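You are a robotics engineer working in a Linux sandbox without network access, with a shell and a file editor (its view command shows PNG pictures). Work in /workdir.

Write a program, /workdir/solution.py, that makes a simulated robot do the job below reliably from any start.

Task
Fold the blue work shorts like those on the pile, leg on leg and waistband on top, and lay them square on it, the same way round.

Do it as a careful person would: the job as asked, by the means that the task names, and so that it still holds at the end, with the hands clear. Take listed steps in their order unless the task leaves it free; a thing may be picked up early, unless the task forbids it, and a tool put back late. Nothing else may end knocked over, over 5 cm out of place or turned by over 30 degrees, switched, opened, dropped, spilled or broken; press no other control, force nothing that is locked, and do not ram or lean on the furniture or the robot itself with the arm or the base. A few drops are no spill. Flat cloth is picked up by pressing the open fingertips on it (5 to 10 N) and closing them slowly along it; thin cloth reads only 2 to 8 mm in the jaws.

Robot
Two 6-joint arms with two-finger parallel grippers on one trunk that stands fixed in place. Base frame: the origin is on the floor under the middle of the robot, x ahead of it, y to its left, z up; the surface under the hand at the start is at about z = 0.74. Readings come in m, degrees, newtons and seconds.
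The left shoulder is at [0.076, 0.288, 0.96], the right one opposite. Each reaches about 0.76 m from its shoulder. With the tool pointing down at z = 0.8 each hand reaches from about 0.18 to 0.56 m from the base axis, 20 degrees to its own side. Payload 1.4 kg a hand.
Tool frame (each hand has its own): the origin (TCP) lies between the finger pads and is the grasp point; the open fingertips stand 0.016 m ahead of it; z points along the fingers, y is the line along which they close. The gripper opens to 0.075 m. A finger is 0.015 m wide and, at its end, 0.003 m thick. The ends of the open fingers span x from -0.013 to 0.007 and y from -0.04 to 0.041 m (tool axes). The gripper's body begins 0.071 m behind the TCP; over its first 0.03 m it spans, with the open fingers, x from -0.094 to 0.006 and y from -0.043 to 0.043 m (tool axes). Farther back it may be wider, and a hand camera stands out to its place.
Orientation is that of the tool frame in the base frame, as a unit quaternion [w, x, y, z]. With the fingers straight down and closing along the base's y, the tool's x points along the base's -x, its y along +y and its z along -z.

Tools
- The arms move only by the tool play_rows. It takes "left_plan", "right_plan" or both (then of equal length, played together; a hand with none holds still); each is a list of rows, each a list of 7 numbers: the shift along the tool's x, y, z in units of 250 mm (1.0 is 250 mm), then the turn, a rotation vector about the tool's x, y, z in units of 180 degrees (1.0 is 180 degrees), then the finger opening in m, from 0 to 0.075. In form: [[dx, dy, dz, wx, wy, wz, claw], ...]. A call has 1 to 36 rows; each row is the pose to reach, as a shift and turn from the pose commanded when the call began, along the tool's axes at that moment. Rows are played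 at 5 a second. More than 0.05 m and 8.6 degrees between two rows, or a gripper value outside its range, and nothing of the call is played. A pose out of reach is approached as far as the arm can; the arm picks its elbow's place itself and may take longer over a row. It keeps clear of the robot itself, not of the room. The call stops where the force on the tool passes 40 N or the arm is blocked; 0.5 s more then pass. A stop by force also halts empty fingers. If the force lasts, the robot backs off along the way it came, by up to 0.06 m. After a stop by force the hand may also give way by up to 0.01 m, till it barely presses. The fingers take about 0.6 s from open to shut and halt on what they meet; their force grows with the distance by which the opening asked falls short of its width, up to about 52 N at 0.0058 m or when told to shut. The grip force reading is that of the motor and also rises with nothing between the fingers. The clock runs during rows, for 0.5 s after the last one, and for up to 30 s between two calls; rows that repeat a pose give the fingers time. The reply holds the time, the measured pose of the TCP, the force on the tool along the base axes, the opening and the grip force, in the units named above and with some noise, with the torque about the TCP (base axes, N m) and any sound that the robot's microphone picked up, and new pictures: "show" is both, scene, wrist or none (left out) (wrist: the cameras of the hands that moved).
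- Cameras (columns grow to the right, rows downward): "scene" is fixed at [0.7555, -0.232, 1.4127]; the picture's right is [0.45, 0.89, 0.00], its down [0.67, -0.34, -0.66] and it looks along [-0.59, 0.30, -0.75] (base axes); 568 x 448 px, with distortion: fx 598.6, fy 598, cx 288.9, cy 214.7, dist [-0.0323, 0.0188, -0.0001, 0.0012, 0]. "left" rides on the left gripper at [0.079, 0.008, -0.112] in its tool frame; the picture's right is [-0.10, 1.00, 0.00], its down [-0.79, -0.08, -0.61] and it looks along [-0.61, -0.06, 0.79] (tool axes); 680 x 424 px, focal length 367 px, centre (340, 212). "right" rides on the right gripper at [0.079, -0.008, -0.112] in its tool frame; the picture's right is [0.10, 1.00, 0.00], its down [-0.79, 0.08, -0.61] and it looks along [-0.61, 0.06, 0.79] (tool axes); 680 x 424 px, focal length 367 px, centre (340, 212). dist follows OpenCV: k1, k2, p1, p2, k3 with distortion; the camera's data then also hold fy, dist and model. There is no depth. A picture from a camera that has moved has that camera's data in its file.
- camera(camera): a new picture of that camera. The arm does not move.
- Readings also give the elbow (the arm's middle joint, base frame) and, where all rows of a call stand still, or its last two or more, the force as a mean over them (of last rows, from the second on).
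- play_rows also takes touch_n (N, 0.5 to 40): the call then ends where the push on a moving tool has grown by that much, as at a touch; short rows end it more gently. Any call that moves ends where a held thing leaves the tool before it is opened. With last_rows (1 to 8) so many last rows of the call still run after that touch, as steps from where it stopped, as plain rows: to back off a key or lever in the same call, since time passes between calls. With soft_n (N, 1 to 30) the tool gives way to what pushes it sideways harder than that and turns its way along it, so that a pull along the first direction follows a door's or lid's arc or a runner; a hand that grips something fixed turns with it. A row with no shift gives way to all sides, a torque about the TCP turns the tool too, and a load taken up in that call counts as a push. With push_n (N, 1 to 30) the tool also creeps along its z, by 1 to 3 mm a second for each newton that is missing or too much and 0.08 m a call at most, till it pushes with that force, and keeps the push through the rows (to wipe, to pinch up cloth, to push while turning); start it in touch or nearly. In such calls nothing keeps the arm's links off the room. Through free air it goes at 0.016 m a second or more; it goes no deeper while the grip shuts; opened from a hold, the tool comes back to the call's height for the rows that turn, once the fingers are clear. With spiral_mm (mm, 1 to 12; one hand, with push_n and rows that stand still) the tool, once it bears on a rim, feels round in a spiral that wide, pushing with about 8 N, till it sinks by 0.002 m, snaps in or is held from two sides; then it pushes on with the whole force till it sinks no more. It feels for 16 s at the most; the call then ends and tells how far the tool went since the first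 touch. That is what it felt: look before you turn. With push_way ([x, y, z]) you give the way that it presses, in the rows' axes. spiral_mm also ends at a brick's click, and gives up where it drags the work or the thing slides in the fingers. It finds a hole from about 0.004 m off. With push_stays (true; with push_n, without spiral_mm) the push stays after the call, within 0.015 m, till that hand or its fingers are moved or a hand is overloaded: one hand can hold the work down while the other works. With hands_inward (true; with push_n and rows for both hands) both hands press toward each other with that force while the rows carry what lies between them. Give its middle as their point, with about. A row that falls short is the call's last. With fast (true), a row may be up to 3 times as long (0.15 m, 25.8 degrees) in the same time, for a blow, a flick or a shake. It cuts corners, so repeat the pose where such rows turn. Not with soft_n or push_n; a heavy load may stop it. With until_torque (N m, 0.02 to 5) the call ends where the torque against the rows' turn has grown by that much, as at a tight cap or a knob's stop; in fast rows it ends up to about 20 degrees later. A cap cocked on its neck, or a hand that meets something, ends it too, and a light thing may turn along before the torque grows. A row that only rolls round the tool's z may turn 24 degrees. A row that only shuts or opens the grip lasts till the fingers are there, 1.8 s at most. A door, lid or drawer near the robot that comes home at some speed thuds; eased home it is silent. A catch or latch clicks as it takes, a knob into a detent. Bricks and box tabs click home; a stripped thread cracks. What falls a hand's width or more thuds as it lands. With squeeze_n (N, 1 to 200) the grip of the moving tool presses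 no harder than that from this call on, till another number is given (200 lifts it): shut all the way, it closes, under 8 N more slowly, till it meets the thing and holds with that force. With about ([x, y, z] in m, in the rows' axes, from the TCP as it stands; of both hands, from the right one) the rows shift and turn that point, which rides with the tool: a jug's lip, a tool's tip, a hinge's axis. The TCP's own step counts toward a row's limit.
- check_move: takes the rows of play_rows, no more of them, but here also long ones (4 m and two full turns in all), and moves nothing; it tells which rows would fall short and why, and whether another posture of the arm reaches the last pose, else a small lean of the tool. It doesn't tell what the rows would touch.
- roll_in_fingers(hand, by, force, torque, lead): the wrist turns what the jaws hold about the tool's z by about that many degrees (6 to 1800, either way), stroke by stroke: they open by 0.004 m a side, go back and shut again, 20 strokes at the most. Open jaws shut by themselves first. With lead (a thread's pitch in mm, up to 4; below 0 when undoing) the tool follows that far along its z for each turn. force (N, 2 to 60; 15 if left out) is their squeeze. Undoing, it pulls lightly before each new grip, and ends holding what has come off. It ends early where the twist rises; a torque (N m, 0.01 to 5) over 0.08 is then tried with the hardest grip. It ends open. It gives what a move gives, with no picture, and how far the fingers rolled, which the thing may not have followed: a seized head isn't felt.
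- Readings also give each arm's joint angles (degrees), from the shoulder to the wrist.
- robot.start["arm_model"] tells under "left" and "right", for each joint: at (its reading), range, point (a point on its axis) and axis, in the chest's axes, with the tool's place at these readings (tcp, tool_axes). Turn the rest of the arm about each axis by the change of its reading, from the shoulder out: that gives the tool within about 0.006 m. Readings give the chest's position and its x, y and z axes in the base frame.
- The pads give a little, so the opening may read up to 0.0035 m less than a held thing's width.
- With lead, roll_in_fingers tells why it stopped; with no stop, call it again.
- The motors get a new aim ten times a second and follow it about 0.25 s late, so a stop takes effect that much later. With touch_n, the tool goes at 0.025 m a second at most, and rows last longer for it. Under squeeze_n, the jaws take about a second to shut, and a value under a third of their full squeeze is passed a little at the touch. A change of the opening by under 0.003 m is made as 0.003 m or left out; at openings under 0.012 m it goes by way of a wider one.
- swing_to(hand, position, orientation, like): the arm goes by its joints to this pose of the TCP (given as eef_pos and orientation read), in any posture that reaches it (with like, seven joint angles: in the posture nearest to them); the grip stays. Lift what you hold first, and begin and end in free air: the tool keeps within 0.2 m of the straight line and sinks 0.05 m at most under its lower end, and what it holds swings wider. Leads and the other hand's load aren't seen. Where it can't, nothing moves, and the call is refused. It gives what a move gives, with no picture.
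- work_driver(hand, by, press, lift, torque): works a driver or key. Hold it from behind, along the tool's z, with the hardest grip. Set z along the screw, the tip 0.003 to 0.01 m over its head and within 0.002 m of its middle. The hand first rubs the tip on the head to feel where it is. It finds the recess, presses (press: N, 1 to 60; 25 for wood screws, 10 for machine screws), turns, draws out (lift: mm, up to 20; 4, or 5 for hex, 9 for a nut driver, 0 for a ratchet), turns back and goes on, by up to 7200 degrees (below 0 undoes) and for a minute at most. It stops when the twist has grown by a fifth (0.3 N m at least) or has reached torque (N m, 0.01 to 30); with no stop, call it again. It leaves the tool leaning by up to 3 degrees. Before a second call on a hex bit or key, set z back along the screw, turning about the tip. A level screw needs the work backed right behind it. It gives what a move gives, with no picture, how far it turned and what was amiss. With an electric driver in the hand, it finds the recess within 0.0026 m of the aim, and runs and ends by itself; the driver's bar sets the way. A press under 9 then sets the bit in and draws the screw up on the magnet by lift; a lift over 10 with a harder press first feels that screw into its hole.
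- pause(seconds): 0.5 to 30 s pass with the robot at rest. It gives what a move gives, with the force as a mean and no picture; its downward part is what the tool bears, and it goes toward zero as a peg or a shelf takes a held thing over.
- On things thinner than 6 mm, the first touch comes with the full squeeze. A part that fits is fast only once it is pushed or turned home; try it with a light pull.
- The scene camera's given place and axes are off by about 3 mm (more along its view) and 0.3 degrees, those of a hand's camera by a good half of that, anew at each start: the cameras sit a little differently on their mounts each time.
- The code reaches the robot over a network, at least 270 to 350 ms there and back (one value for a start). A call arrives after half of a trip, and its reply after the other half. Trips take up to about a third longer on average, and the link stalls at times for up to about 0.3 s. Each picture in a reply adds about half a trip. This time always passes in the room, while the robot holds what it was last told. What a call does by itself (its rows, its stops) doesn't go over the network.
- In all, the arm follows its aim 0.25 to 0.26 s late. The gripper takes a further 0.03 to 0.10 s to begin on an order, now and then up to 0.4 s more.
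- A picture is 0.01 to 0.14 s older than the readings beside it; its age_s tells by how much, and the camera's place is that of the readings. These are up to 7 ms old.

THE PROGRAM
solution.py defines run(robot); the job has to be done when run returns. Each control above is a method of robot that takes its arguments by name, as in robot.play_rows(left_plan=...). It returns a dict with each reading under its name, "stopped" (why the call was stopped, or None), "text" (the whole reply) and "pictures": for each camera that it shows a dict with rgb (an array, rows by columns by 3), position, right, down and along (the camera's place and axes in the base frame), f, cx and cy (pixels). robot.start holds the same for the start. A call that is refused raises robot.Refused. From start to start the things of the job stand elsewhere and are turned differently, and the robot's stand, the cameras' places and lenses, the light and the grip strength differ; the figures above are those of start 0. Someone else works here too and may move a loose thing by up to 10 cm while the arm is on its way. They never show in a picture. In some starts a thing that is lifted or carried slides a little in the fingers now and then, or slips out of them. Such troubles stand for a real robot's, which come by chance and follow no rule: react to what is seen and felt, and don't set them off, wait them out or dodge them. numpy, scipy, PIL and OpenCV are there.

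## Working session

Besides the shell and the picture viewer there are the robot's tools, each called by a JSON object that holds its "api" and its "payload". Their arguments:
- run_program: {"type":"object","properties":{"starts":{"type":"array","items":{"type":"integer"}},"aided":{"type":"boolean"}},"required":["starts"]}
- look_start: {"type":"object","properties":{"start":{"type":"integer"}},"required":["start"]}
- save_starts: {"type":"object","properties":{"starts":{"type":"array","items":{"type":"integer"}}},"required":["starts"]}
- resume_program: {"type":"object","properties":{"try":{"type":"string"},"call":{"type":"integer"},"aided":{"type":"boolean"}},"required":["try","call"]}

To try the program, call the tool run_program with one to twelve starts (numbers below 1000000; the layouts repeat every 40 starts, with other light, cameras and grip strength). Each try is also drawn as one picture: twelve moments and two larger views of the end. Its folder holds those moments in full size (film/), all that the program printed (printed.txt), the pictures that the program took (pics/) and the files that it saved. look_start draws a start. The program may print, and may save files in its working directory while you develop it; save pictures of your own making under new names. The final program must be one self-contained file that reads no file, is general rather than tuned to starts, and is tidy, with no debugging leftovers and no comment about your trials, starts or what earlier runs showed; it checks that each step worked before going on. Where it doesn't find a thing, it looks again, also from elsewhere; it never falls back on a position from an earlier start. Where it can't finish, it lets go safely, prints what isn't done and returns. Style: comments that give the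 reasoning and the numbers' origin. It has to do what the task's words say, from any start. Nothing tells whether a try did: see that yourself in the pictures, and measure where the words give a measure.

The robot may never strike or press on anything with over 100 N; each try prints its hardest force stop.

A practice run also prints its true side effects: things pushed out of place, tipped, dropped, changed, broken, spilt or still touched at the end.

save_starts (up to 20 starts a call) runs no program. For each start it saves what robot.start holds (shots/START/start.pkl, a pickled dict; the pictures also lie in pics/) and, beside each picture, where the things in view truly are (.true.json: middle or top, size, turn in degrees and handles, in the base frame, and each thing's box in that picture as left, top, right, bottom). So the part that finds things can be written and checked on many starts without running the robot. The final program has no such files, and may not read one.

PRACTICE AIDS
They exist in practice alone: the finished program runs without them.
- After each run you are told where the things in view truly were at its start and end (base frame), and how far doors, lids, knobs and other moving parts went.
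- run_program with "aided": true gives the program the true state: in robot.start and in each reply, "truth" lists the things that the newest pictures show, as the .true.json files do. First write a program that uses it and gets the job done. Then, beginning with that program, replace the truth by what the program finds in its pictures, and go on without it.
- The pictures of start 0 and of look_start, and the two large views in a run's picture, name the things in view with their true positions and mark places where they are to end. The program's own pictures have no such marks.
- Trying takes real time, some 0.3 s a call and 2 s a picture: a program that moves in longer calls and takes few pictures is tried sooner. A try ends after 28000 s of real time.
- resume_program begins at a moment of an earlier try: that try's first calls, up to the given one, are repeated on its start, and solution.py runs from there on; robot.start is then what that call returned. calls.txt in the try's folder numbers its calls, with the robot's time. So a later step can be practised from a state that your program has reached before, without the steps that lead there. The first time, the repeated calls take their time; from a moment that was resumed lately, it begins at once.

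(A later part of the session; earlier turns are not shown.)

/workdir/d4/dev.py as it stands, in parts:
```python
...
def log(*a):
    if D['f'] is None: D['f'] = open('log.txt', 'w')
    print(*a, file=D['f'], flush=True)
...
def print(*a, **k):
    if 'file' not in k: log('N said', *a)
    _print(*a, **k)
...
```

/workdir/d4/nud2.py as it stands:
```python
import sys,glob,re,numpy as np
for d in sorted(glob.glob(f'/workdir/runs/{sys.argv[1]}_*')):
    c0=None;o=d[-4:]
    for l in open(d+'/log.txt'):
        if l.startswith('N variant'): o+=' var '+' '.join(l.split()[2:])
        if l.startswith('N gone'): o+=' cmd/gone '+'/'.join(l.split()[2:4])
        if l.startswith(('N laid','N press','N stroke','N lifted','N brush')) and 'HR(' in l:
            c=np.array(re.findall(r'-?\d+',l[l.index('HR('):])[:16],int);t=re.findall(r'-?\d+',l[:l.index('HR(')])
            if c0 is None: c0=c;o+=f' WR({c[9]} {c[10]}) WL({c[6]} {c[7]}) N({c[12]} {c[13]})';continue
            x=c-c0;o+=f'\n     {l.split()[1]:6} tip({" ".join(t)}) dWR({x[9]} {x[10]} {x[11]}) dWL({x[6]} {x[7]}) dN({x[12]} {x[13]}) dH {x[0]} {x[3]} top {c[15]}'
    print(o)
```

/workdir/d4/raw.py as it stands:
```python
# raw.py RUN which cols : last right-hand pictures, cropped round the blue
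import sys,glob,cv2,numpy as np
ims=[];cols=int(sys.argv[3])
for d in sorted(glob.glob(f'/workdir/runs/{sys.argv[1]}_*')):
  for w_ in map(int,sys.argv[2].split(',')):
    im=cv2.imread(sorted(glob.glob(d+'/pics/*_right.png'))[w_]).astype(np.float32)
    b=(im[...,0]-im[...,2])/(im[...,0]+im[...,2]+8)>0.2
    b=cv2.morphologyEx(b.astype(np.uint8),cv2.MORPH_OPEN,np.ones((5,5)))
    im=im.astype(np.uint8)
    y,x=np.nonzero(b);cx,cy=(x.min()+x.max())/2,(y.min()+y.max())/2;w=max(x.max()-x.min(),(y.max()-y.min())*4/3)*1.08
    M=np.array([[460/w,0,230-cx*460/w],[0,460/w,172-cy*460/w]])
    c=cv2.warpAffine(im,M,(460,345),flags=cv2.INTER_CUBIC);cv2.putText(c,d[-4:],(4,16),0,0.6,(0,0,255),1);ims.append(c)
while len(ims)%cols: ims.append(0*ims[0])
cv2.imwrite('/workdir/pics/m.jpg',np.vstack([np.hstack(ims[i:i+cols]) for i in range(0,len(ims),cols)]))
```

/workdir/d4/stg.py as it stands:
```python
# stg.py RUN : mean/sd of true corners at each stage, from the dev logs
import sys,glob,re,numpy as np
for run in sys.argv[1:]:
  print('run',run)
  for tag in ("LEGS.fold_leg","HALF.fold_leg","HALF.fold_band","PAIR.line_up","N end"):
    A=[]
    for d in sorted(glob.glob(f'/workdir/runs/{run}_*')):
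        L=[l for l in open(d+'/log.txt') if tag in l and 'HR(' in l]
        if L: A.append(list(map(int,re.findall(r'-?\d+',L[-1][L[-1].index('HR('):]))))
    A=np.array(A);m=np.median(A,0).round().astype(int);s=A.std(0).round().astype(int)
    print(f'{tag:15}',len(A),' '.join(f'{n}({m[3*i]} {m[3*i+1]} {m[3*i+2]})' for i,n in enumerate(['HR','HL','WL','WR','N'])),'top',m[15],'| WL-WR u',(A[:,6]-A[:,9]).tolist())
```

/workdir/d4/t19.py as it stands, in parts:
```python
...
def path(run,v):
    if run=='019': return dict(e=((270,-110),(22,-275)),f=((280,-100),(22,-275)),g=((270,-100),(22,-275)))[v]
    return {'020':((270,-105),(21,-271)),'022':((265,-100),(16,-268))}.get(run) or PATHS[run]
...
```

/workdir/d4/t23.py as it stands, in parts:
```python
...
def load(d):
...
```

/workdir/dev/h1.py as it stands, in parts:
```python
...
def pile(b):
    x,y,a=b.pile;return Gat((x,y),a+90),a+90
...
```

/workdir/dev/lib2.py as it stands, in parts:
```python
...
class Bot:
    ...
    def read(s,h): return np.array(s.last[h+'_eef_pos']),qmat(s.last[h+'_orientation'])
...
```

{"api": "run_program", "payload": {"starts": [12,75,1046,1051,1059,1065,1066,1072,1075,1076], "aided": true}}

```text
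start 12: the program ran to its end; ended at 215 s after 67 calls; force stops 0; side effects: none; picture: runs/042_start12/film.png
truly, at the start (base frame, m): blue work shorts middle [0.426, 0.05, 0.743], its own corners (two of the hem, then the upper outer ends) [[0.685, -0.25, 0.746], [0.641, 0.383, 0.746], [0.171, 0.231, 0.747], [0.199, -0.161, 0.751]], the middle of its top edge [0.185, 0.033, 0.742], 100% lying open
truly, at the end (base frame, m): blue work shorts middle [0.369, -0.47, 0.781], its own corners (two of the hem, then the upper outer ends) [[0.509, -0.599, 0.774], [0.503, -0.596, 0.787], [0.522, -0.462, 0.774], [0.518, -0.472, 0.791]], the middle of its top edge [0.453, -0.299, 0.795], 30% lying open; folded blue shorts middle [0.393, -0.484, 0.764], turned -71.0 degrees; folded blue shorts middle [0.37, -0.479, 0.748], turned -74.0 degrees
The shorts are folded and lie square on the pile.

start 75: the program ran to its end; ended at 228 s after 70 calls; force stops 0; side effects: none; picture: runs/042_start75/film.png
truly, at the start (base frame, m): blue work shorts middle [0.476, -0.1, 0.743], its own corners (two of the hem, then the upper outer ends) [[0.735, -0.4, 0.746], [0.691, 0.233, 0.746], [0.221, 0.081, 0.747], [0.249, -0.311, 0.751]], the middle of its top edge [0.235, -0.117, 0.742], 100% lying open
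truly, at the end (base frame, m): blue work shorts middle [0.399, -0.611, 0.781], its own corners (two of the hem, then the upper outer ends) [[0.51, -0.765, 0.774], [0.499, -0.752, 0.802], [0.551, -0.639, 0.775], [0.543, -0.649, 0.793]], the middle of its top edge [0.521, -0.464, 0.797], 30% lying open; folded blue shorts middle [0.413, -0.632, 0.764], turned -81.0 degrees; folded blue shorts middle [0.396, -0.631, 0.748], turned -83.0 degrees
The shorts are folded and lie square on the pile.

start 1046: the program ran to its end; ended at 218 s after 67 calls; force stops 0; side effects: none; picture: runs/042_start1046/film.png
truly, at the start (base frame, m): blue work shorts middle [0.426, 0.0, 0.743], its own corners (two of the hem, then the upper outer ends) [[0.685, -0.3, 0.746], [0.641, 0.333, 0.746], [0.171, 0.181, 0.747], [0.199, -0.211, 0.751]], the middle of its top edge [0.185, -0.017, 0.742], 100% lying open; folded blue shorts middle [0.388, -0.521, 0.764], turned -95.0 degrees; folded blue shorts middle [0.369, -0.514, 0.748], turned -98.0 degrees
truly, at the end (base frame, m): blue work shorts middle [0.37, -0.494, 0.782], its own corners (two of the hem, then the upper outer ends) [[0.448, -0.672, 0.773], [0.446, -0.66, 0.796], [0.518, -0.534, 0.782], [0.505, -0.552, 0.795]], the middle of its top edge [0.507, -0.366, 0.797], 30% lying open; folded blue shorts middle [0.388, -0.521, 0.764], turned -95.0 degrees; folded blue shorts middle [0.369, -0.514, 0.748], turned -98.0 degrees
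The shorts are folded and lie square on the pile.

start 1051: the program ran to its end; ended at 216 s after 67 calls; force stops 0; side effects: none; picture: runs/042_start1051/film.png
truly, at the start (base frame, m): blue work shorts middle [0.426, 0.05, 0.743], its own corners (two of the hem, then the upper outer ends) [[0.685, -0.25, 0.746], [0.641, 0.383, 0.746], [0.171, 0.231, 0.747], [0.199, -0.161, 0.751]], the middle of its top edge [0.185, 0.033, 0.742], 100% lying open; folded blue shorts middle [0.333, -0.494, 0.764], turned -89.0 degrees; folded blue shorts middle [0.313, -0.497, 0.748], turned -92.0 degrees
truly, at the end (base frame, m): blue work shorts middle [0.32, -0.474, 0.781], its own corners (two of the hem, then the upper outer ends) [[0.414, -0.639, 0.772], [0.412, -0.63, 0.794], [0.474, -0.508, 0.776], [0.46, -0.522, 0.789]], the middle of its top edge [0.455, -0.339, 0.797], 30% lying open; folded blue shorts middle [0.332, -0.494, 0.764], turned -89.0 degrees; folded blue shorts middle [0.313, -0.497, 0.748], turned -92.0 degrees
The shorts are folded and lie square on the pile.

start 1059: the program ran to its end; ended at 236 s after 69 calls; force stops 0; side effects: none; picture: runs/042_start1059/film.png
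truly, at the start (base frame, m): blue work shorts middle [0.476, -0.1, 0.743], its own corners (two of the hem, then the upper outer ends) [[0.735, -0.4, 0.746], [0.691, 0.233, 0.746], [0.221, 0.081, 0.747], [0.249, -0.311, 0.751]], the middle of its top edge [0.235, -0.117, 0.742], 100% lying open
truly, at the end (base frame, m): blue work shorts middle [0.468, -0.615, 0.781], its own corners (two of the hem, then the upper outer ends) [[0.47, -0.797, 0.768], [0.468, -0.802, 0.781], [0.578, -0.719, 0.78], [0.583, -0.726, 0.794]], the middle of its top edge [0.657, -0.558, 0.791], 30% lying open; folded blue shorts middle [0.466, -0.62, 0.764], turned -109.0 degrees; folded blue shorts middle [0.458, -0.604, 0.748], turned -112.0 degrees
Trouble while getting it square: the pair lies 2.8 cm off the pile's edges.
Not done: getting it square.

start 1065: the program ran to its end; ended at 220 s after 67 calls; force stops 0; side effects: none; picture: runs/042_start1065/film.png
truly, at the start (base frame, m): blue work shorts middle [0.426, 0.0, 0.743], its own corners (two of the hem, then the upper outer ends) [[0.685, -0.3, 0.746], [0.641, 0.333, 0.746], [0.171, 0.181, 0.747], [0.199, -0.211, 0.751]], the middle of its top edge [0.185, -0.017, 0.742], 100% lying open; folded blue shorts middle [0.449, -0.497, 0.748], turned -114.0 degrees; folded blue shorts middle [0.454, -0.515, 0.764], turned -112.0 degrees
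truly, at the end (base frame, m): blue work shorts middle [0.451, -0.495, 0.781], its own corners (two of the hem, then the upper outer ends) [[0.444, -0.686, 0.774], [0.445, -0.675, 0.797], [0.577, -0.592, 0.774], [0.564, -0.601, 0.79]], the middle of its top edge [0.637, -0.429, 0.796], 31% lying open; folded blue shorts middle [0.454, -0.515, 0.764], turned -112.0 degrees; folded blue shorts middle [0.449, -0.497, 0.748], turned -114.0 degrees
The shorts are folded and lie square on the pile.

start 1066: the program ran to its end; ended at 214 s after 67 calls; force stops 0; side effects: none; picture: runs/042_start1066/film.png
truly, at the start (base frame, m): blue work shorts middle [0.426, 0.0, 0.743], its own corners (two of the hem, then the upper outer ends) [[0.685, -0.3, 0.746], [0.641, 0.333, 0.746], [0.171, 0.181, 0.747], [0.199, -0.211, 0.751]], the middle of its top edge [0.185, -0.017, 0.742], 100% lying open; folded blue shorts middle [0.401, -0.494, 0.764], turned -97.0 degrees; folded blue shorts middle [0.383, -0.486, 0.748], turned -99.0 degrees
truly, at the end (base frame, m): blue work shorts middle [0.393, -0.481, 0.782], its own corners (two of the hem, then the upper outer ends) [[0.464, -0.655, 0.771], [0.472, -0.642, 0.796], [0.534, -0.541, 0.774], [0.524, -0.547, 0.796]], the middle of its top edge [0.544, -0.367, 0.797], 30% lying open; folded blue shorts middle [0.401, -0.494, 0.764], turned -97.0 degrees; folded blue shorts middle [0.383, -0.486, 0.748], turned -99.0 degrees
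The shorts are folded and lie square on the pile.

start 1072: the program ran to its end; ended at 226 s after 69 calls; force stops 0; side effects: none; picture: runs/042_start1072/film.png
truly, at the start (base frame, m): blue work shorts middle [0.426, 0.1, 0.743], its own corners (two of the hem, then the upper outer ends) [[0.685, -0.2, 0.746], [0.641, 0.433, 0.746], [0.171, 0.281, 0.747], [0.199, -0.111, 0.751]], the middle of its top edge [0.185, 0.083, 0.742], 100% lying open; folded blue shorts middle [0.403, -0.397, 0.764], turned -91.0 degrees; folded blue shorts middle [0.383, -0.397, 0.748], turned -94.0 degrees
truly, at the end (base frame, m): blue work shorts middle [0.389, -0.378, 0.782], its own corners (two of the hem, then the upper outer ends) [[0.46, -0.552, 0.774], [0.462, -0.551, 0.797], [0.533, -0.435, 0.774], [0.526, -0.429, 0.797]], the middle of its top edge [0.534, -0.248, 0.79], 30% lying open; folded blue shorts middle [0.403, -0.397, 0.764], turned -91.0 degrees; folded blue shorts middle [0.383, -0.397, 0.748], turned -94.0 degrees
The shorts are folded and lie square on the pile.

start 1075: the program ran to its end; ended at 234 s after 69 calls; force stops 0; side effects: none; picture: runs/042_start1075/film.png
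truly, at the start (base frame, m): blue work shorts middle [0.476, -0.1, 0.743], its own corners (two of the hem, then the upper outer ends) [[0.735, -0.4, 0.746], [0.691, 0.233, 0.746], [0.221, 0.081, 0.747], [0.249, -0.311, 0.751]], the middle of its top edge [0.235, -0.117, 0.742], 100% lying open
truly, at the end (base frame, m): blue work shorts middle [0.402, -0.616, 0.783], its own corners (two of the hem, then the upper outer ends) [[0.512, -0.768, 0.772], [0.508, -0.774, 0.785], [0.553, -0.644, 0.774], [0.531, -0.659, 0.793]], the middle of its top edge [0.528, -0.479, 0.799], 29% lying open; folded blue shorts middle [0.413, -0.632, 0.764], turned -81.0 degrees; folded blue shorts middle [0.396, -0.631, 0.748], turned -83.0 degrees
The shorts are folded and lie square on the pile.

start 1076: the program ran to its end; ended at 228 s after 69 calls; force stops 0; side effects: none; picture: runs/042_start1076/film.png
truly, at the start (base frame, m): blue work shorts middle [0.476, -0.1, 0.743], its own corners (two of the hem, then the upper outer ends) [[0.735, -0.4, 0.746], [0.691, 0.233, 0.746], [0.221, 0.081, 0.747], [0.249, -0.311, 0.751]], the middle of its top edge [0.235, -0.117, 0.742], 100% lying open
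truly, at the end (base frame, m): blue work shorts middle [0.43, -0.615, 0.782], its own corners (two of the hem, then the upper outer ends) [[0.544, -0.772, 0.774], [0.535, -0.761, 0.797], [0.583, -0.629, 0.779], [0.571, -0.647, 0.8]], the middle of its top edge [0.545, -0.469, 0.801], 30% lying open; folded blue shorts middle [0.447, -0.63, 0.764], turned -79.0 degrees; folded blue shorts middle [0.43, -0.628, 0.748], turned -82.0 degrees
The shorts are folded and lie square on the pile.
```

```bash
cd /workdir/d4; python3 stg.py 042; python3 nud2.py 042; for d in ../runs/042_*; do grep -E "^N (laid|brush)" $d/log.txt | sed 's/.*HR/HR/; s/WL.* C /C /' | tail -1; done; python3 raw.py 042 -2,-1 4
```

```text
run 042
LEGS.fold_leg   10 HR(482 -320 4) HL(201 233 2) WL(28 -208 29) WR(13 -208 8) N(9 -23 16) top 30 | WL-WR u [17, 6, 24, 15, 16, 10, 14, 12, 11, 12]
HALF.fold_leg   10 HR(470 -320 3) HL(474 -265 32) WL(14 -197 28) WR(-4 -194 8) N(0 -8 16) top 32 | WL-WR u [27, 11, 29, 19, 19, 15, 20, 16, 17, 14]
HALF.fold_band  10 HR(469 -318 3) HL(478 -300 22) WL(16 -202 26) WR(-2 -196 8) N(1 -12 18) top 26 | WL-WR u [25, 11, 30, 18, 18, 16, 19, 17, 16, 13]
PAIR.line_up    10 HR(190 -313 3) HL(196 -292 26) WL(266 -172 4) WR(258 -170 27) N(258 6 22) top 36 | WL-WR u [11, 14, -5, 7, 6, 8, 42, 14, 7, 4]
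N end           10 HR(204 -301 34) HL(198 -294 56) WL(264 -176 34) WR(254 -185 54) N(260 0 57) top 63 | WL-WR u [11, 14, -7, 9, 10, 7, 24, 15, 7, 10]
1046 var B WR(241 -174) WL(258 -153) N(235 11)
     brush  tip(223 -151 93) dWR(12 6 -1) dWL(6 4) dN(2 6) dH 0 0 top 75
1051 var A WR(246 -181) WL(266 -167) N(254 -1)
     brush  tip(223 -152 97) dWR(10 4 0) dWL(4 3) dN(2 7) dH 0 0 top 60
1059 var B WR(267 -213) WL(271 -204) N(291 -31)
     brush  tip(223 -152 98) dWR(11 5 -2) dWL(0 0) dN(1 6) dH 0 1 top 61
1065 var B WR(259 -188) WL(273 -174) N(267 -4)
     brush  tip(223 -151 94) dWR(8 2 0) dWL(3 2) dN(2 5) dH 0 0 top 62
1066 var B WR(247 -194) WL(264 -185) N(261 -16)
     brush  tip(222 -153 97) dWR(7 2 3) dWL(0 0) dN(0 5) dH 0 0 top 64
1072 var B WR(245 -186) WL(260 -188) N(259 -7)
     brush  tip(222 -151 94) dWR(9 4 -1) dWL(1 0) dN(1 6) dH 0 0 top 64
1075 var B WR(234 -195) WL(262 -183) N(264 -19)
     brush  tip(224 -152 104) dWR(6 2 -1) dWL(2 1) dN(1 4) dH 0 0 top 65
1076 var A WR(247 -195) WL(268 -177) N(259 -17)
     brush  tip(221 -149 97) dWR(7 4 5) dWL(1 1) dN(1 5) dH 0 0 top 67
rt12 var A WR(248 -183) WL(261 -173) N(248 -1)
     brush  tip(223 -154 96) dWR(8 3 -1) dWL(2 2) dN(2 6) dH 0 0 top 61
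rt75 var A WR(251 -186) WL(263 -175) N(261 0)
     brush  tip(224 -154 107) dWR(3 2 2) dWL(1 -1) dN(1 2) dH 0 0 top 62
HR(207 -293 33) HL(204 -282 56) C (207 -293 33) (237 22 48) (-6 3 49) (7 -276 44)
HR(207 -293 32) HL(205 -284 54) C (6 -272 44) (207 -293 32) (257 10 48) (-2 8 39)
HR(194 -313 28) HL(194 -318 41) C (194 -318 41) (293 -26 41) (26 4 48) (3 -274 51)
HR(189 -310 34) HL(186 -299 57) C (189 -310 34) (270 6 47) (7 8 42) (15 -285 33)
HR(202 -304 31) HL(209 -290 56) C (202 -304 31) (263 -8 47) (3 3 39) (4 -277 45)
HR(190 -306 34) HL(192 -305 57) C (192 -305 57) (260 -1 50) (12 7 38) (-3 -268 43)
HR(204 -298 32) HL(199 -303 45) C (-7 -263 44) (199 -303 45) (265 -9 51) (13 11 35)
HR(205 -310 34) HL(198 -297 57) C (6 -281 42) (205 -310 34) (265 -4 44) (10 2 37)
HR(207 -297 34) HL(203 -292 47) C (8 -276 43) (207 -297 34) (251 8 45) (-4 2 39)
HR(203 -294 34) HL(194 -279 62) C (-6 -263 49) (203 -294 34) (264 4 47) (4 15 39)
```

View /workdir/pics/m.jpg

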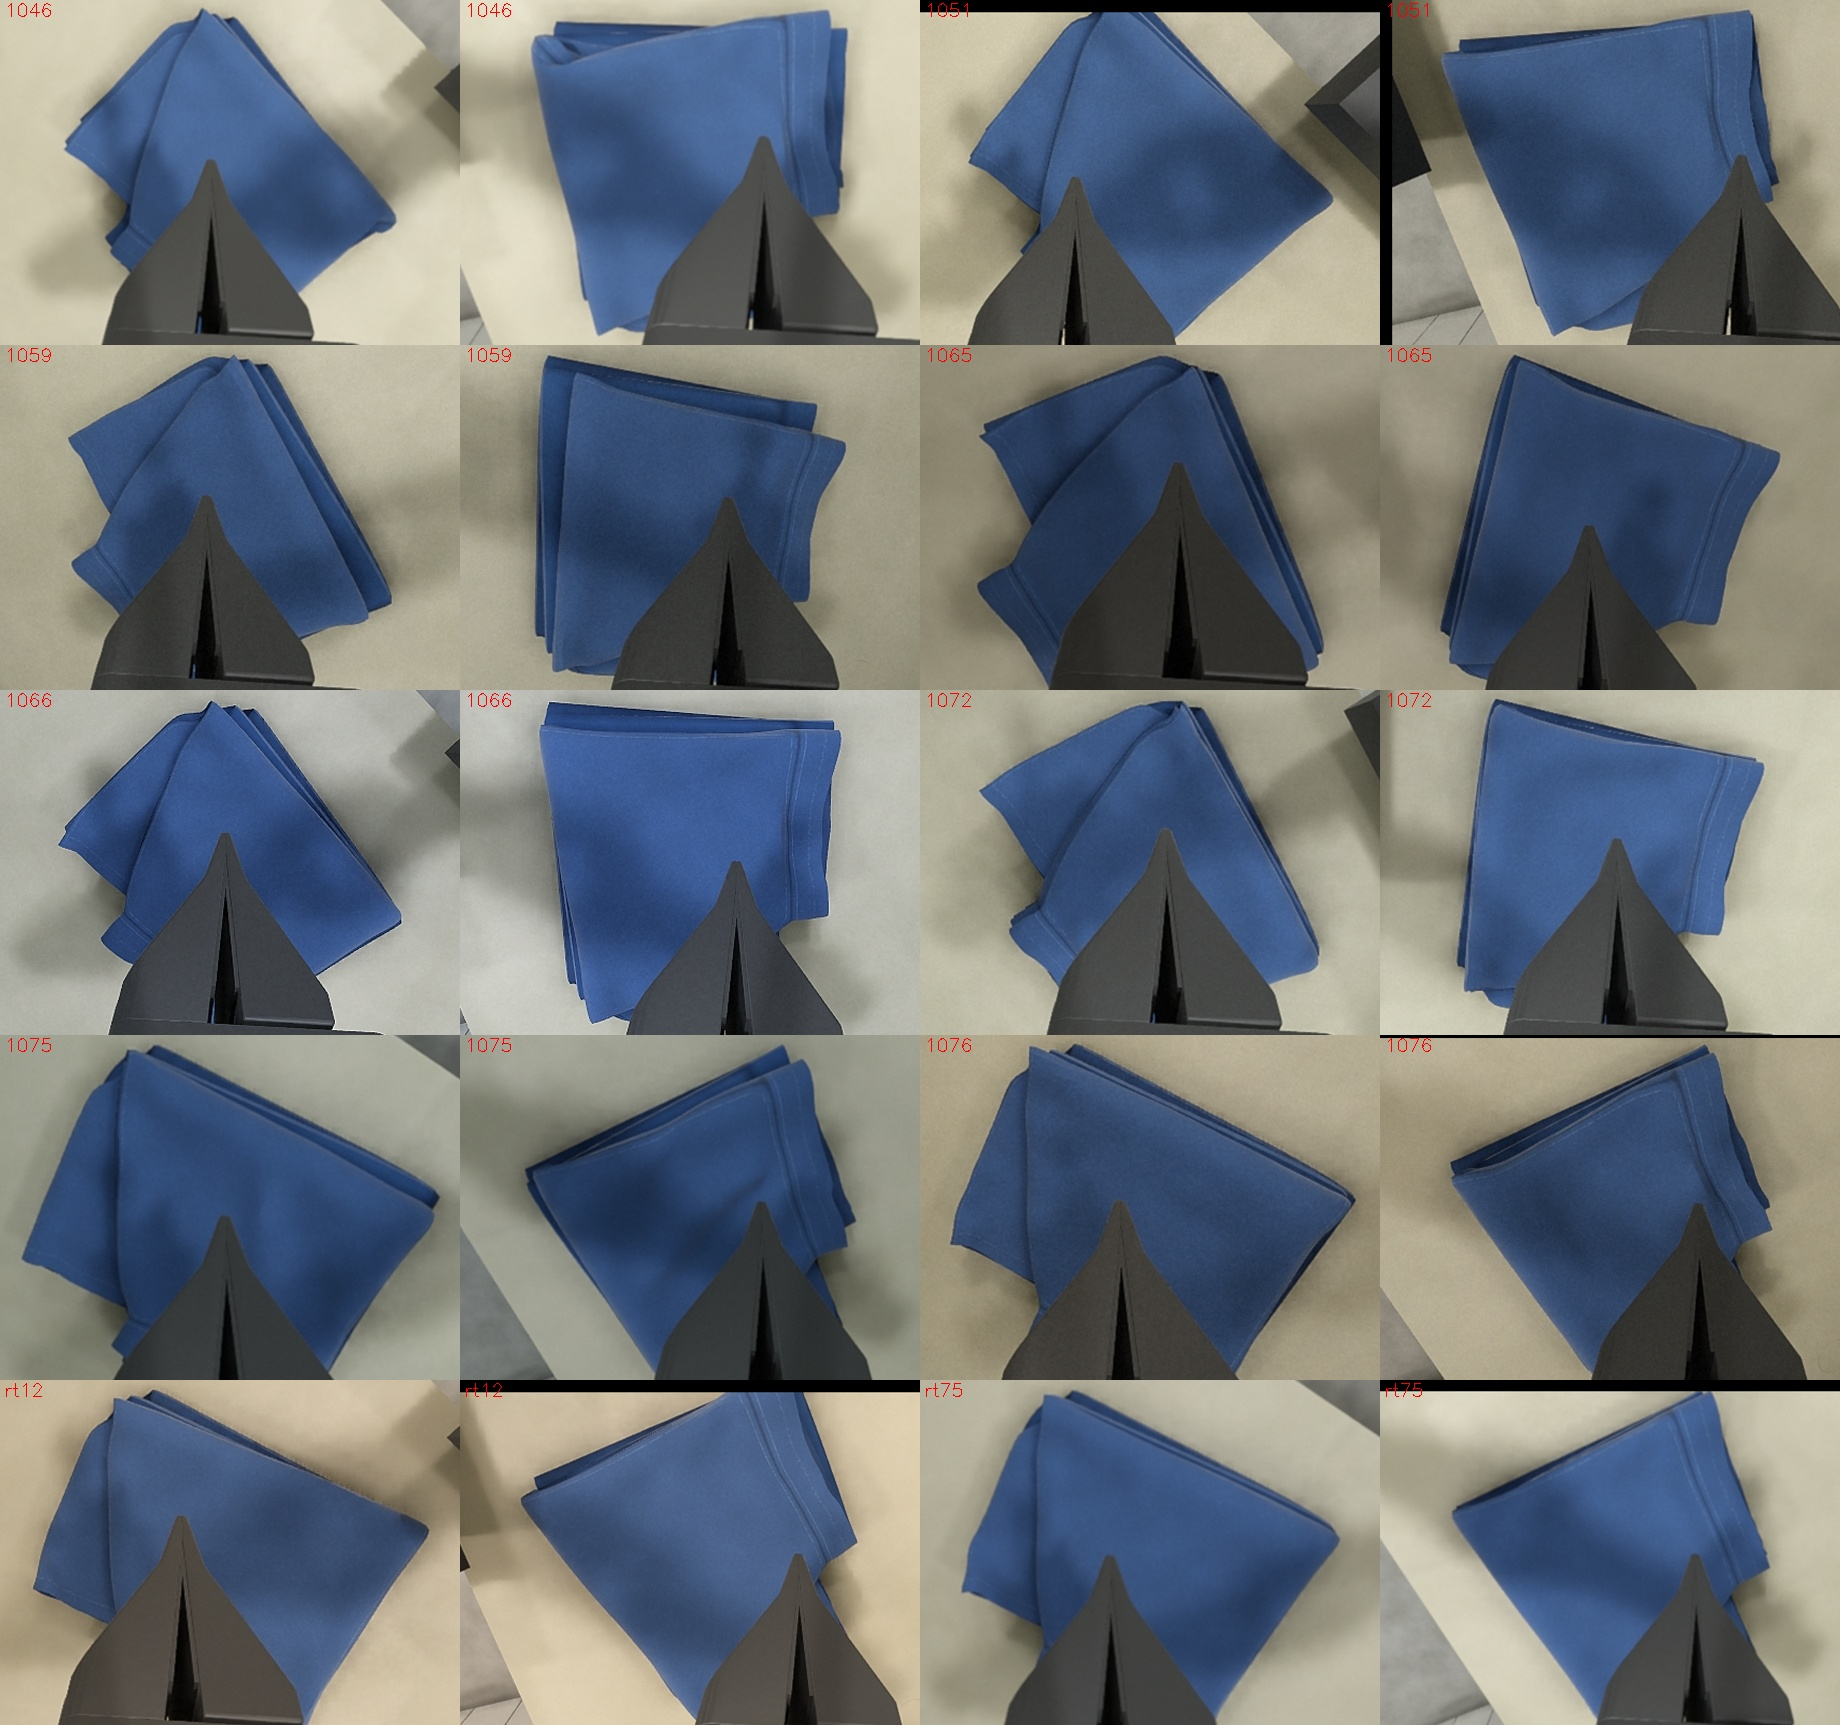

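```bash
cd /workdir/d4; cat > reg2.py <<'EOF'
import sys,glob,re,numpy as np
sys.path.insert(0,'.')
I=lambda s:np.array(re.findall(r'-?\d+\.?\d*',s),float)
M=np.array([(0,0),(0,-279),(194,-302),(262,0)]);MID=np.array([131,-151])
def pose(c):
    C=np.array([c[np.argmin(np.linalg.norm(c-m,axis=1))] for m in M]);a,b=M-M.mean(0),C-C.mean(0)
    h=np.arctan2((a[:,0]*b[:,1]-a[:,1]*b[:,0]).sum(),(a*b).sum());R=np.array([[np.cos(h),-np.sin(h)],[np.sin(h),np.cos(h)]])
    return np.r_[C.mean(0)+R@(MID-M.mean(0))-MID,np.degrees(h)]
rows=[]
for run in sys.argv[1:]:
  for d in sorted(glob.glob(f'/workdir/runs/{run}_*')):
    L=open(d+'/log.txt').read().split('\n');G=lambda t:[l for l in L if l.startswith('N '+t+' ')]
    s=G('start')[-1];st=I(s[:s.index('(')]);c0=I(s[s.index('('):]).reshape(4,3)[:,:2];p0=pose(c0)
    dr=G('drag');e=dr[-1];c=I(e[e.index(' C '):]).reshape(4,3)[:,:2]
    la=(G('laid') or [None])[-1]
    c=I(la[la.index(' C '):]).reshape(4,3)[:,:2] if la else I(G('c1')[-1][4:]).reshape(4,3)[:,:2]
    p=pose(c);P=I(G('end')[-1][:G('end')[-1].index('HR')]);tp=G('truepile')[-1];tp=I(tp[:tp.index(']')])
    tips=[I(x[:x.index('HR')]) for x in dr[-5:]]
    rows.append((int(d.split('start')[1])%40,run,d.split('start')[1],st,p0,p,P,tp,tips))
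for r in sorted(rows,key=lambda r:(r[0],r[1])):
    l,run,s,st,p0,p,P,tp,tips=r
    print(f'{l:2} {run} {s:>4} pile({P[0]:.0f} {P[1]:.0f} {P[2]:.0f}) start({st[0]:.0f} {st[1]:.0f} {st[2]:.0f}) own({p0[0]:.0f} {p0[1]:.0f} {p0[2]:.1f}) via({tips[1][0]:.0f} {tips[1][1]:.0f}) bow({tips[2][0]:.0f} {tips[2][1]:.0f}) end({tips[4][0]:.0f} {tips[4][1]:.0f}) -> ({p[0]:.0f} {p[1]:.0f} {p[2]:.1f}) tp({tp[0]:.0f} {tp[1]:.0f} {tp[2]:.1f})')
import pickle;pickle.dump(rows,open('/tmp/rows.pkl','wb'))
EOF
python3 reg2.py 031 039 040 041 042
```

```text
 6 039 1046 pile(270 -361 -6) start(212 77 37) own(-1 -2 1.2) via(255 -96) bow(114 -185) end(20 -257) -> (-9 13 2.9) tp(2 2 0.5)
 6 040 1046 pile(270 -361 -5) start(211 74 36) own(-0 -0 1.7) via(256 -95) bow(116 -187) end(21 -256) -> (0 6 1.2) tp(1 2 0.2)
 6 041 1046 pile(270 -361 -5) start(210 76 36) own(-2 -2 0.7) via(254 -97) bow(115 -184) end(21 -258) -> (-6 7 -0.1) tp(1 3 0.4)
 6 042 1046 pile(270 -360 -6) start(214 71 36) own(-2 4 0.7) via(257 -96) bow(117 -184) end(19 -257) -> (-4 10 3.5) tp(2 2 0.5)
11 039 1051 pile(201 -355 3) start(207 74 36) own(0 1 -0.3) via(255 -98) bow(117 -188) end(21 -256) -> (6 5 -3.2) tp(-8 5 -2.1)
11 040 1051 pile(200 -355 3) start(202 75 35) own(-0 1 -0.2) via(254 -96) bow(120 -190) end(20 -256) -> (2 -4 -3.3) tp(-7 5 -2.2)
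11 041 1051 pile(200 -351 2) start(202 77 36) own(-1 -2 -0.5) via(255 -96) bow(118 -192) end(20 -257) -> (-9 7 1.0) tp(-2 4 -0.5)
11 042 1051 pile(199 -351 2) start(203 70 35) own(1 0 -1.2) via(256 -99) bow(119 -191) end(20 -256) -> (2 8 0.8) tp(-2 5 -0.5)
12 031   12 pile(218 -385 19) start(210 78 36) own(1 -4 -2.2) via(256 -96) bow(119 -189) end(21 -259) -> (-1 4 2.2) tp(3 1 0.3)
12 031   92 pile(220 -385 18) start(206 77 37) own(2 -2 -1.4) via(255 -98) bow(119 -191) end(21 -260) -> (-4 -1 1.2) tp(2 2 0.5)
12 039 1052 pile(219 -384 19) start(210 83 36) own(-1 -3 -1.0) via(257 -95) bow(117 -187) end(21 -257) -> (-3 10 3.5) tp(2 0 0.3)
12 040 1052 pile(218 -383 19) start(211 81 36) own(-2 -2 -0.8) via(257 -96) bow(117 -186) end(21 -257) -> (-2 8 2.8) tp(2 -1 0.1)
12 041 1052 pile(218 -383 19) start(208 80 36) own(-1 -2 -1.3) via(256 -97) bow(118 -188) end(22 -256) -> (1 1 0.1) tp(2 -0 0.4)
12 042   12 pile(218 -383 19) start(213 76 37) own(1 1 -2.0) via(256 -96) bow(116 -186) end(22 -256) -> (-1 5 1.9) tp(3 -0 0.4)
18 031 1018 pile(239 -424 14) start(210 72 36) own(-1 0 -0.5) via(258 -99) bow(118 -188) end(21 -260) -> (1 1 0.4) tp(2 -2 0.3)
19 031 1019 pile(390 -438 -19) start(159 73 35) own(-5 7 0.8) via(256 -95) bow(135 -207) end(20 -261) -> (2 1 -0.7) tp(-0 4 0.0)
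19 039 1059 pile(390 -438 -19) start(156 77 35) own(-4 -3 0.6) via(254 -97) bow(133 -208) end(22 -258) -> (9 -0 -3.1) tp(1 4 0.4)
19 040 1059 pile(390 -438 -19) start(154 76 34) own(-5 -2 1.2) via(256 -95) bow(135 -209) end(20 -258) -> (8 -2 -3.4) tp(1 4 0.3)
19 041 1059 pile(390 -437 -19) start(156 76 34) own(-4 0 0.6) via(255 -94) bow(134 -208) end(22 -258) -> (4 -0 -0.8) tp(1 4 0.3)
19 042 1059 pile(390 -438 -19) start(160 68 34) own(2 6 1.3) via(255 -95) bow(134 -204) end(22 -257) -> (13 -11 -6.1) tp(1 4 0.3)
25 031 1025 pile(386 -326 -22) start(171 79 37) own(-4 2 0.7) via(254 -98) bow(129 -206) end(20 -262) -> (2 -7 -1.4) tp(4 2 0.5)
25 039 1065 pile(387 -327 -22) start(170 81 37) own(-3 -3 1.2) via(253 -94) bow(129 -201) end(21 -259) -> (-6 -1 -2.9) tp(2 3 0.2)
25 040 1065 pile(387 -327 -22) start(172 80 37) own(-3 -2 1.3) via(254 -95) bow(128 -200) end(22 -260) -> (-7 0 -0.9) tp(3 3 0.4)
25 041 1065 pile(387 -327 -22) start(174 85 38) own(-2 -4 0.8) via(256 -97) bow(127 -201) end(22 -258) -> (-2 3 -1.0) tp(2 3 0.4)
25 042 1065 pile(388 -327 -22) start(165 84 36) own(-5 -3 0.6) via(255 -96) bow(129 -204) end(21 -258) -> (1 2 -2.2) tp(2 3 0.4)
26 039 1066 pile(285 -336 -5) start(204 72 36) own(-1 -0 0.4) via(255 -96) bow(119 -188) end(21 -257) -> (3 -1 -0.4) tp(-2 3 -2.3)
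26 040 1066 pile(289 -329 -7) start(205 71 37) own(0 -3 1.1) via(255 -96) bow(119 -189) end(21 -257) -> (-4 2 -1.2) tp(1 1 0.2)
26 041 1066 pile(284 -336 -4) start(200 78 36) own(-1 -4 -0.1) via(255 -97) bow(121 -191) end(20 -257) -> (5 -3 -2.1) tp(-2 2 -2.5)
26 042 1066 pile(284 -338 -4) start(207 72 36) own(-1 1 -0.3) via(256 -95) bow(118 -187) end(20 -257) -> (2 -1 -0.9) tp(-3 4 -2.9)
28 031 1028 pile(307 -418 -2) start(213 71 36) own(-2 1 0.2) via(256 -95) bow(119 -186) end(20 -261) -> (-5 -0 3.1) tp(2 -3 0.5)
32 031 1032 pile(275 -243 -1) start(200 74 34) own(1 -2 0.8) via(254 -98) bow(118 -195) end(19 -261) -> (-10 5 3.6) tp(1 0 0.2)
32 039 1072 pile(274 -244 -1) start(195 77 33) own(-2 -1 -1.2) via(256 -99) bow(121 -194) end(21 -258) -> (-0 2 -1.7) tp(0 -1 -0.4)
32 040 1072 pile(273 -245 -0) start(199 75 34) own(-2 -1 -0.8) via(258 -97) bow(121 -193) end(19 -258) -> (-7 4 0.5) tp(-0 -0 -0.6)
32 041 1072 pile(274 -244 -1) start(193 75 33) own(-2 0 -0.8) via(255 -98) bow(119 -196) end(21 -256) -> (-3 9 0.5) tp(-0 -1 -0.4)
32 042 1072 pile(274 -244 -1) start(198 77 34) own(1 -0 -0.4) via(255 -99) bow(121 -193) end(21 -256) -> (1 2 -2.4) tp(-0 -1 -0.4)
34 031 1034 pile(286 -319 4) start(201 75 36) own(-3 -3 1.0) via(256 -94) bow(120 -189) end(20 -262) -> (-5 -5 -0.8) tp(-3 4 -0.4)
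34 031  154 pile(283 -319 4) start(198 76 36) own(-1 -2 1.1) via(256 -97) bow(120 -193) end(19 -261) -> (0 -1 -1.1) tp(1 4 -0.3)
35 031 1035 pile(265 -507 9) start(195 73 36) own(1 4 -0.4) via(261 -98) bow(127 -195) end(20 -260) -> (3 3 -2.5) tp(-5 4 -0.3)
35 031  115 pile(262 -504 9) start(190 75 35) own(2 -0 -1.1) via(263 -100) bow(129 -195) end(19 -262) -> (0 -2 -1.6) tp(-3 1 -0.3)
35 031   75 pile(265 -509 9) start(197 73 36) own(-1 -2 0.4) via(262 -98) bow(128 -193) end(16 -264) -> (1 -5 -4.7) tp(-4 6 -0.3)
35 039 1075 pile(263 -506 9) start(192 79 35) own(-1 -1 -0.2) via(262 -101) bow(124 -187) end(18 -260) -> (1 3 -1.3) tp(-2 3 -0.1)
35 040 1075 pile(264 -506 9) start(193 76 35) own(-1 3 -0.7) via(258 -97) bow(126 -195) end(18 -262) -> (-8 5 0.2) tp(-4 3 -0.2)
35 041 1075 pile(264 -507 9) start(194 78 35) own(-1 0 0.1) via(263 -99) bow(126 -192) end(19 -262) -> (3 -1 -3.9) tp(-4 4 -0.3)
35 042 1075 pile(263 -506 9) start(188 76 33) own(5 -4 -2.1) via(263 -100) bow(129 -196) end(21 -258) -> (3 2 -3.3) tp(-3 3 -0.1)
35 042   75 pile(263 -507 9) start(192 73 34) own(-1 3 -1.0) via(264 -105) bow(127 -195) end(21 -260) -> (2 10 -1.1) tp(-3 4 -0.1)
36 039 1076 pile(288 -504 10) start(201 78 36) own(-1 -6 -0.3) via(256 -95) bow(123 -189) end(20 -259) -> (7 -2 -1.9) tp(4 -1 0.8)
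36 040 1076 pile(287 -504 10) start(201 76 36) own(-1 -7 -0.3) via(258 -95) bow(123 -189) end(17 -262) -> (3 -4 0.2) tp(4 -1 0.7)
36 041 1076 pile(287 -504 10) start(201 73 36) own(1 -6 -1.0) via(258 -93) bow(122 -189) end(18 -258) -> (7 3 -1.3) tp(4 -1 0.7)
36 042 1076 pile(287 -504 10) start(203 73 37) own(-1 -1 -1.3) via(258 -95) bow(123 -187) end(20 -258) -> (5 -3 -0.8) tp(4 -2 0.7)
```

```bash
cd /workdir/d4; for r in 024 025 026 027 028 029 030 031 034 036 038; do echo $r $(ls ../runs/${r}_*/log.txt 2>/dev/null | wc -l) $(grep -h "^N path" ../runs/${r}_*/log.txt 2>/dev/null | sort | uniq -c | tr '\n' ';') drags $(grep -c "^N drag" ../runs/${r}_*/log.txt 2>/dev/null | cut -d: -f2 | tr '\n' ' '); done; python3 reg2.py 031 034 036 038 039 040 041 042 > /tmp/o.txt; wc -l /tmp/o.txt; grep -E " 03[468] " /tmp/o.txt | cut -c1-150
```

```text
024 12 12 N path 262.0 -104.0 21.0 -261.0; drags 6 6 6 6 6 6 6 6 6 6 6 6
025 12 12 N path 262.0 -104.0 21.0 -261.0; drags 5 5 5 5 5 5 5 5 5 5 5 5
026 12 11 N path 262.0 -104.0 21.0 -261.0; drags 0 5 5 5 0 5 5 5 5 0 5 5
027 12 12 N path 262.0 -104.0 21.0 -261.0; drags 5 5 1 5 5 5 5 5 5 5 5 5
028 0 drags
029 0 drags
030 2 2 N path 262.0 -104.0 21.0 -261.0; drags 5 5
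031 12 12 N path 262.0 -104.0 21.0 -261.0; drags 5 5 5 5 5 5 5 5 5 5 5 5
034 8 8 N path 262.0 -104.0 21.0 -258.0; drags 5 5 5 5 5 5 5 5
036 8 8 N path 262.0 -104.0 21.0 -258.0; drags 5 5 5 5 5 5 5 5
038 6 6 N path 262.0 -104.0 21.0 -258.0; drags 5 5 5 5 5 5
71 /tmp/o.txt
11 038 1051 pile(202 -356 3) start(204 75 35) own(3 -1 1.4) via(256 -95) bow(118 -190) end(20 -257) -> (1 7 -0.6) tp(-7 6 -1.9)
12 034   12 pile(218 -384 18) start(208 79 35) own(2 2 -2.1) via(257 -96) bow(119 -188) end(22 -256) -> (3 3 0.7) tp(4 1 0.7)
12 034   92 pile(219 -384 18) start(212 82 37) own(2 -3 -1.9) via(256 -98) bow(119 -185) end(20 -257) -> (-2 3 1.6) tp(3 1 0.6)
12 036   12 pile(218 -383 18) start(206 81 36) own(1 -4 -2.0) via(256 -99) bow(118 -191) end(22 -257) -> (1 8 2.3) tp(4 0 0.7)
12 036   92 pile(219 -386 18) start(209 79 37) own(1 -2 -0.7) via(255 -98) bow(119 -188) end(21 -257) -> (-0 -0 0.9) tp(3 2 0.5)
12 038 1052 pile(219 -383 18) start(210 81 36) own(-0 -3 -1.2) via(257 -96) bow(119 -187) end(21 -256) -> (1 8 2.4) tp(2 0 0.5)
18 034 1018 pile(239 -423 14) start(208 70 36) own(2 -5 -0.6) via(261 -96) bow(119 -186) end(21 -257) -> (-0 11 3.0) tp(2 -3 0.3)
18 036 1018 pile(239 -423 14) start(204 74 36) own(1 -2 1.0) via(259 -97) bow(122 -189) end(21 -258) -> (1 -0 0.8) tp(2 -3 0.3)
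19 034 1019 pile(391 -438 -19) start(160 70 35) own(-3 2 0.6) via(256 -95) bow(135 -204) end(21 -257) -> (6 -4 -5.6) tp(-1 3 -0.1)
19 036 1019 pile(391 -438 -19) start(163 74 36) own(-5 2 -1.1) via(256 -96) bow(134 -205) end(22 -258) -> (4 -0 -2.6) tp(-0 3 0.2)
25 034 1025 pile(386 -325 -22) start(169 80 37) own(-1 -2 -1.1) via(254 -97) bow(129 -204) end(19 -259) -> (8 -8 -3.9) tp(4 1 0.4)
25 036 1025 pile(387 -325 -22) start(171 79 36) own(-6 5 0.8) via(253 -98) bow(127 -203) end(21 -258) -> (-7 -6 0.2) tp(4 2 0.5)
25 038 1065 pile(387 -327 -22) start(169 80 37) own(-4 1 0.5) via(254 -95) bow(129 -202) end(21 -259) -> (2 3 -0.6) tp(2 3 0.2)
32 038 1072 pile(274 -243 -1) start(200 76 34) own(-3 1 -0.1) via(255 -99) bow(119 -192) end(20 -258) -> (-4 5 1.4) tp(0 -1 -0.2)
34 034  154 pile(283 -320 4) start(195 76 35) own(-4 -1 -1.0) via(256 -97) bow(121 -191) end(20 -258) -> (-3 -6 -2.6) tp(-0 5 -0.3)
34 036  154 pile(284 -320 4) start(196 77 35) own(-7 -1 -1.0) via(256 -97) bow(122 -192) end(21 -257) -> (-4 -2 -2.0) tp(-1 4 -0.5)
35 034  115 pile(263 -504 9) start(188 80 35) own(3 -6 -0.3) via(261 -98) bow(127 -198) end(22 -257) -> (2 5 -2.5) tp(-3 1 -0.1)
35 034   75 pile(264 -509 9) start(193 77 36) own(-2 2 -1.0) via(262 -102) bow(128 -195) end(17 -264) -> (3 -4 -3.7) tp(-4 5 -0.2)
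35 036  115 pile(262 -505 9) start(187 76 34) own(0 2 -0.7) via(260 -98) bow(127 -198) end(14 -260) -> (2 -4 -4.0) tp(-2 2 0.0)
35 036   75 pile(263 -508 9) start(193 76 35) own(-1 -4 0.1) via(260 -99) bow(127 -195) end(20 -258) -> (1 3 -3.2) tp(-3 4 -0.3)
35 038 1075 pile(264 -507 9) start(194 79 36) own(1 -3 0.9) via(260 -99) bow(127 -195) end(20 -256) -> (0 3 -5.0) tp(-4 4 -0.3)
36 038 1076 pile(287 -504 10) start(203 77 37) own(2 -5 0.6) via(258 -96) bow(123 -189) end(16 -263) -> (-1 -5 -2.0) tp(4 -2 0.8)
```

```bash
cd /workdir/d4; python3 - <<'EOF'
s=open('reg2.py').read()
s=s.replace("    s=G('start')[-1];","    if len(G('drag'))!=5 or not G('end') or 'HR' not in G('end')[-1] or '[' not in G('truepile')[-1] or len(G('start'))!=1: continue\n    s=G('start')[-1];")
open('reg2.py','w').write(s)
EOF
python3 reg2.py 025 026 027 030 031 034 036 038 039 040 041 042 > /tmp/o.txt; wc -l /tmp/o.txt; grep -E " 02[567] " /tmp/o.txt | cut -c1-140
python3 - <<'EOF'
import pickle,numpy as np
R=pickle.load(open('/tmp/rows.pkl','rb'))
def feats(r):
    l,run,s,st,p0,p,P,tp,t=r
    a,b=np.array([262,-104.]),np.array([21,-258.]);d=(b-a)/np.linalg.norm(b-a);n=np.array([-d[1],d[0]])
    return dict(su=st[0]-205,sv=st[1]-75,sh=st[2]-35+p0[2],bow=(t[2][:2]-a)@n,bowa=(t[2][:2]-a)@d-165,viau=t[1][0]-256,endn=(t[4][:2]-b)@n,ph=P[2],py=(P[1]+400)/10,px=(P[0]-280)/10,tph=tp[2],tpu=tp[0],tpv=tp[1])
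F=[feats(r) for r in R];Y=np.array([r[5] for r in R]);ok=np.abs(Y[:,2])<9
for names in (['su'],['su','bow'],['su','bow','sv','sh'],['su','bow','sv','sh','tph','tpu','tpv'],['su','bow','sv','sh','tph','tpu','tpv','viau','endn'],['su','bow','sv','sh','tph','tpu','tpv','ph','py','px']):
    X=np.array([[1]+[f[n] for n in names] for f in F])[ok]
    for j,nm in ((2,'turn'),(0,'u'),(1,'v')):
        c,*_=np.linalg.lstsq(X,Y[ok,j],rcond=None);res=Y[ok,j]-X@c;se=res.std()*np.sqrt(np.diag(np.linalg.inv(X.T@X)))
        print(nm,'sd',Y[ok,j].std().round(2),'->',res.std().round(2),' '.join(f'{n}={a:.3f}({b:.3f})' for n,a,b in zip(['c']+names,c,se)))
    print()
EOF
```

```text
80 /tmp/o.txt
 1 026    1 pile(280 -256 -11) start(198 73 36) own(-1 -2 -0.3) via(255 -97) bow(120 -196) end(20 -261) -> (-1 -1 -0.5) tp(-16 7 -3.0)
 3 026    3 pile(245 -482 8) start(201 74 36) own(-0 -2 -0.2) via(259 -98) bow(122 -192) end(21 -261) -> (6 -0 -0.1) tp(1 -2 0.6)
 4 026    4 pile(248 -360 -1) start(212 70 36) own(3 -3 0.3) via(254 -98) bow(116 -187) end(20 -260) -> (1 -6 -2.7) tp(-4 1 -1.6)
 5 026    5 pile(214 -460 16) start(191 79 34) own(2 -5 0.0) via(257 -98) bow(123 -195) end(22 -259) -> (4 -2 0.1) tp(-1 -3 -1.1)
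 8 026    8 pile(279 -349 12) start(206 68 36) own(0 -0 -0.7) via(258 -99) bow(121 -193) end(21 -261) -> (1 5 0.6) tp(4 4 1.0)
 9 026    9 pile(270 -359 -0) start(210 75 36) own(-0 0 -0.3) via(256 -97) bow(118 -188) end(21 -260) -> (2 0 0.7) tp(2 -1 0.5)
11 026   11 pile(199 -355 3) start(201 74 34) own(1 -5 -1.3) via(256 -97) bow(119 -189) end(20 -260) -> (10 3 -1.9) tp(-6 4 -2.3)
turn sd 2.22 -> 1.85 c=0.034(0.246) su=0.076(0.013)
u sd 4.6 -> 4.36 c=-0.385(0.580) su=-0.091(0.030)
v sd 5.01 -> 4.66 c=2.624(0.619) su=0.114(0.032)

turn sd 2.22 -> 1.83 c=-0.669(0.564) su=0.004(0.054) bow=-0.148(0.107)
u sd 4.6 -> 4.34 c=0.798(1.339) su=0.030(0.127) bow=0.249(0.255)
v sd 5.01 -> 4.66 c=2.167(1.437) su=0.067(0.137) bow=-0.096(0.274)

turn sd 2.22 -> 1.79 c=-0.602(0.560) su=0.023(0.055) bow=-0.117(0.109) sv=0.098(0.058) sh=0.055(0.139)
u sd 4.6 -> 4.13 c=0.304(1.290) su=-0.073(0.127) bow=0.068(0.251) sv=-0.245(0.134) sh=-0.666(0.320)
v sd 5.01 -> 4.54 c=1.942(1.417) su=0.048(0.139) bow=-0.141(0.276) sv=0.239(0.147) sh=-0.492(0.351)

turn sd 2.22 -> 1.63 c=-0.196(0.552) su=0.032(0.056) bow=-0.089(0.112) sv=0.051(0.054) sh=0.010(0.133) tph=0.253(0.391) tpu=0.122(0.116) tpv=-0.100(0.110)
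u sd 4.6 -> 4.08 c=0.880(1.384) su=-0.022(0.140) bow=0.197(0.280) sv=-0.227(0.135) sh=-0.581(0.332) tph=-1.187(0.980) tpu=0.160(0.291) tpv=-0.140(0.276)
v sd 5.01 -> 4.28 c=0.407(1.451) su=-0.113(0.147) bow=-0.520(0.294) sv=0.214(0.142) sh=-0.615(0.348) tph=3.097(1.027) tpu=-0.612(0.305) tpv=0.174(0.289)

turn sd 2.22 -> 1.54 c=0.276(0.600) su=0.048(0.056) bow=-0.075(0.113) sv=0.055(0.051) sh=-0.126(0.135) tph=0.707(0.417) tpu=-0.009(0.124) tpv=-0.125(0.106) viau=-0.252(0.088) endn=0.212(0.139)
u sd 4.6 -> 3.87 c=-0.727(1.512) su=-0.092(0.140) bow=0.085(0.283) sv=-0.227(0.129) sh=-0.313(0.339) tph=-2.499(1.051) tpu=0.547(0.313) tpv=-0.039(0.268) viau=0.654(0.222) endn=-0.248(0.350)
v sd 5.01 -> 4.1 c=1.238(1.602) su=-0.037(0.148) bow=-0.318(0.300) sv=0.182(0.137) sh=-0.291(0.360) tph=3.232(1.114) tpu=-0.671(0.332) tpv=0.083(0.284) viau=0.135(0.235) endn=-0.979(0.370)

turn sd 2.22 -> 1.48 c=-0.010(0.682) su=0.035(0.063) bow=-0.014(0.107) sv=0.015(0.058) sh=0.114(0.164) tph=0.906(0.392) tpu=0.016(0.117) tpv=-0.173(0.102) ph=-0.027(0.044) py=0.093(0.034) px=-0.144(0.100)
u sd 4.6 -> 3.38 c=-0.831(1.558) su=-0.159(0.145) bow=-0.006(0.245) sv=-0.212(0.131) sh=-0.476(0.376) tph=-3.405(0.897) tpu=0.737(0.267) tpv=0.035(0.233) ph=0.012(0.101) py=-0.308(0.077) px=-0.146(0.228)
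v sd 5.01 -> 3.99 c=2.226(1.838) su=-0.014(0.171) bow=-0.232(0.289) sv=0.235(0.155) sh=-0.666(0.443) tph=4.070(1.059) tpu=-0.526(0.315) tpv=0.054(0.275) ph=-0.312(0.119) py=-0.006(0.091) px=-0.744(0.269)
```

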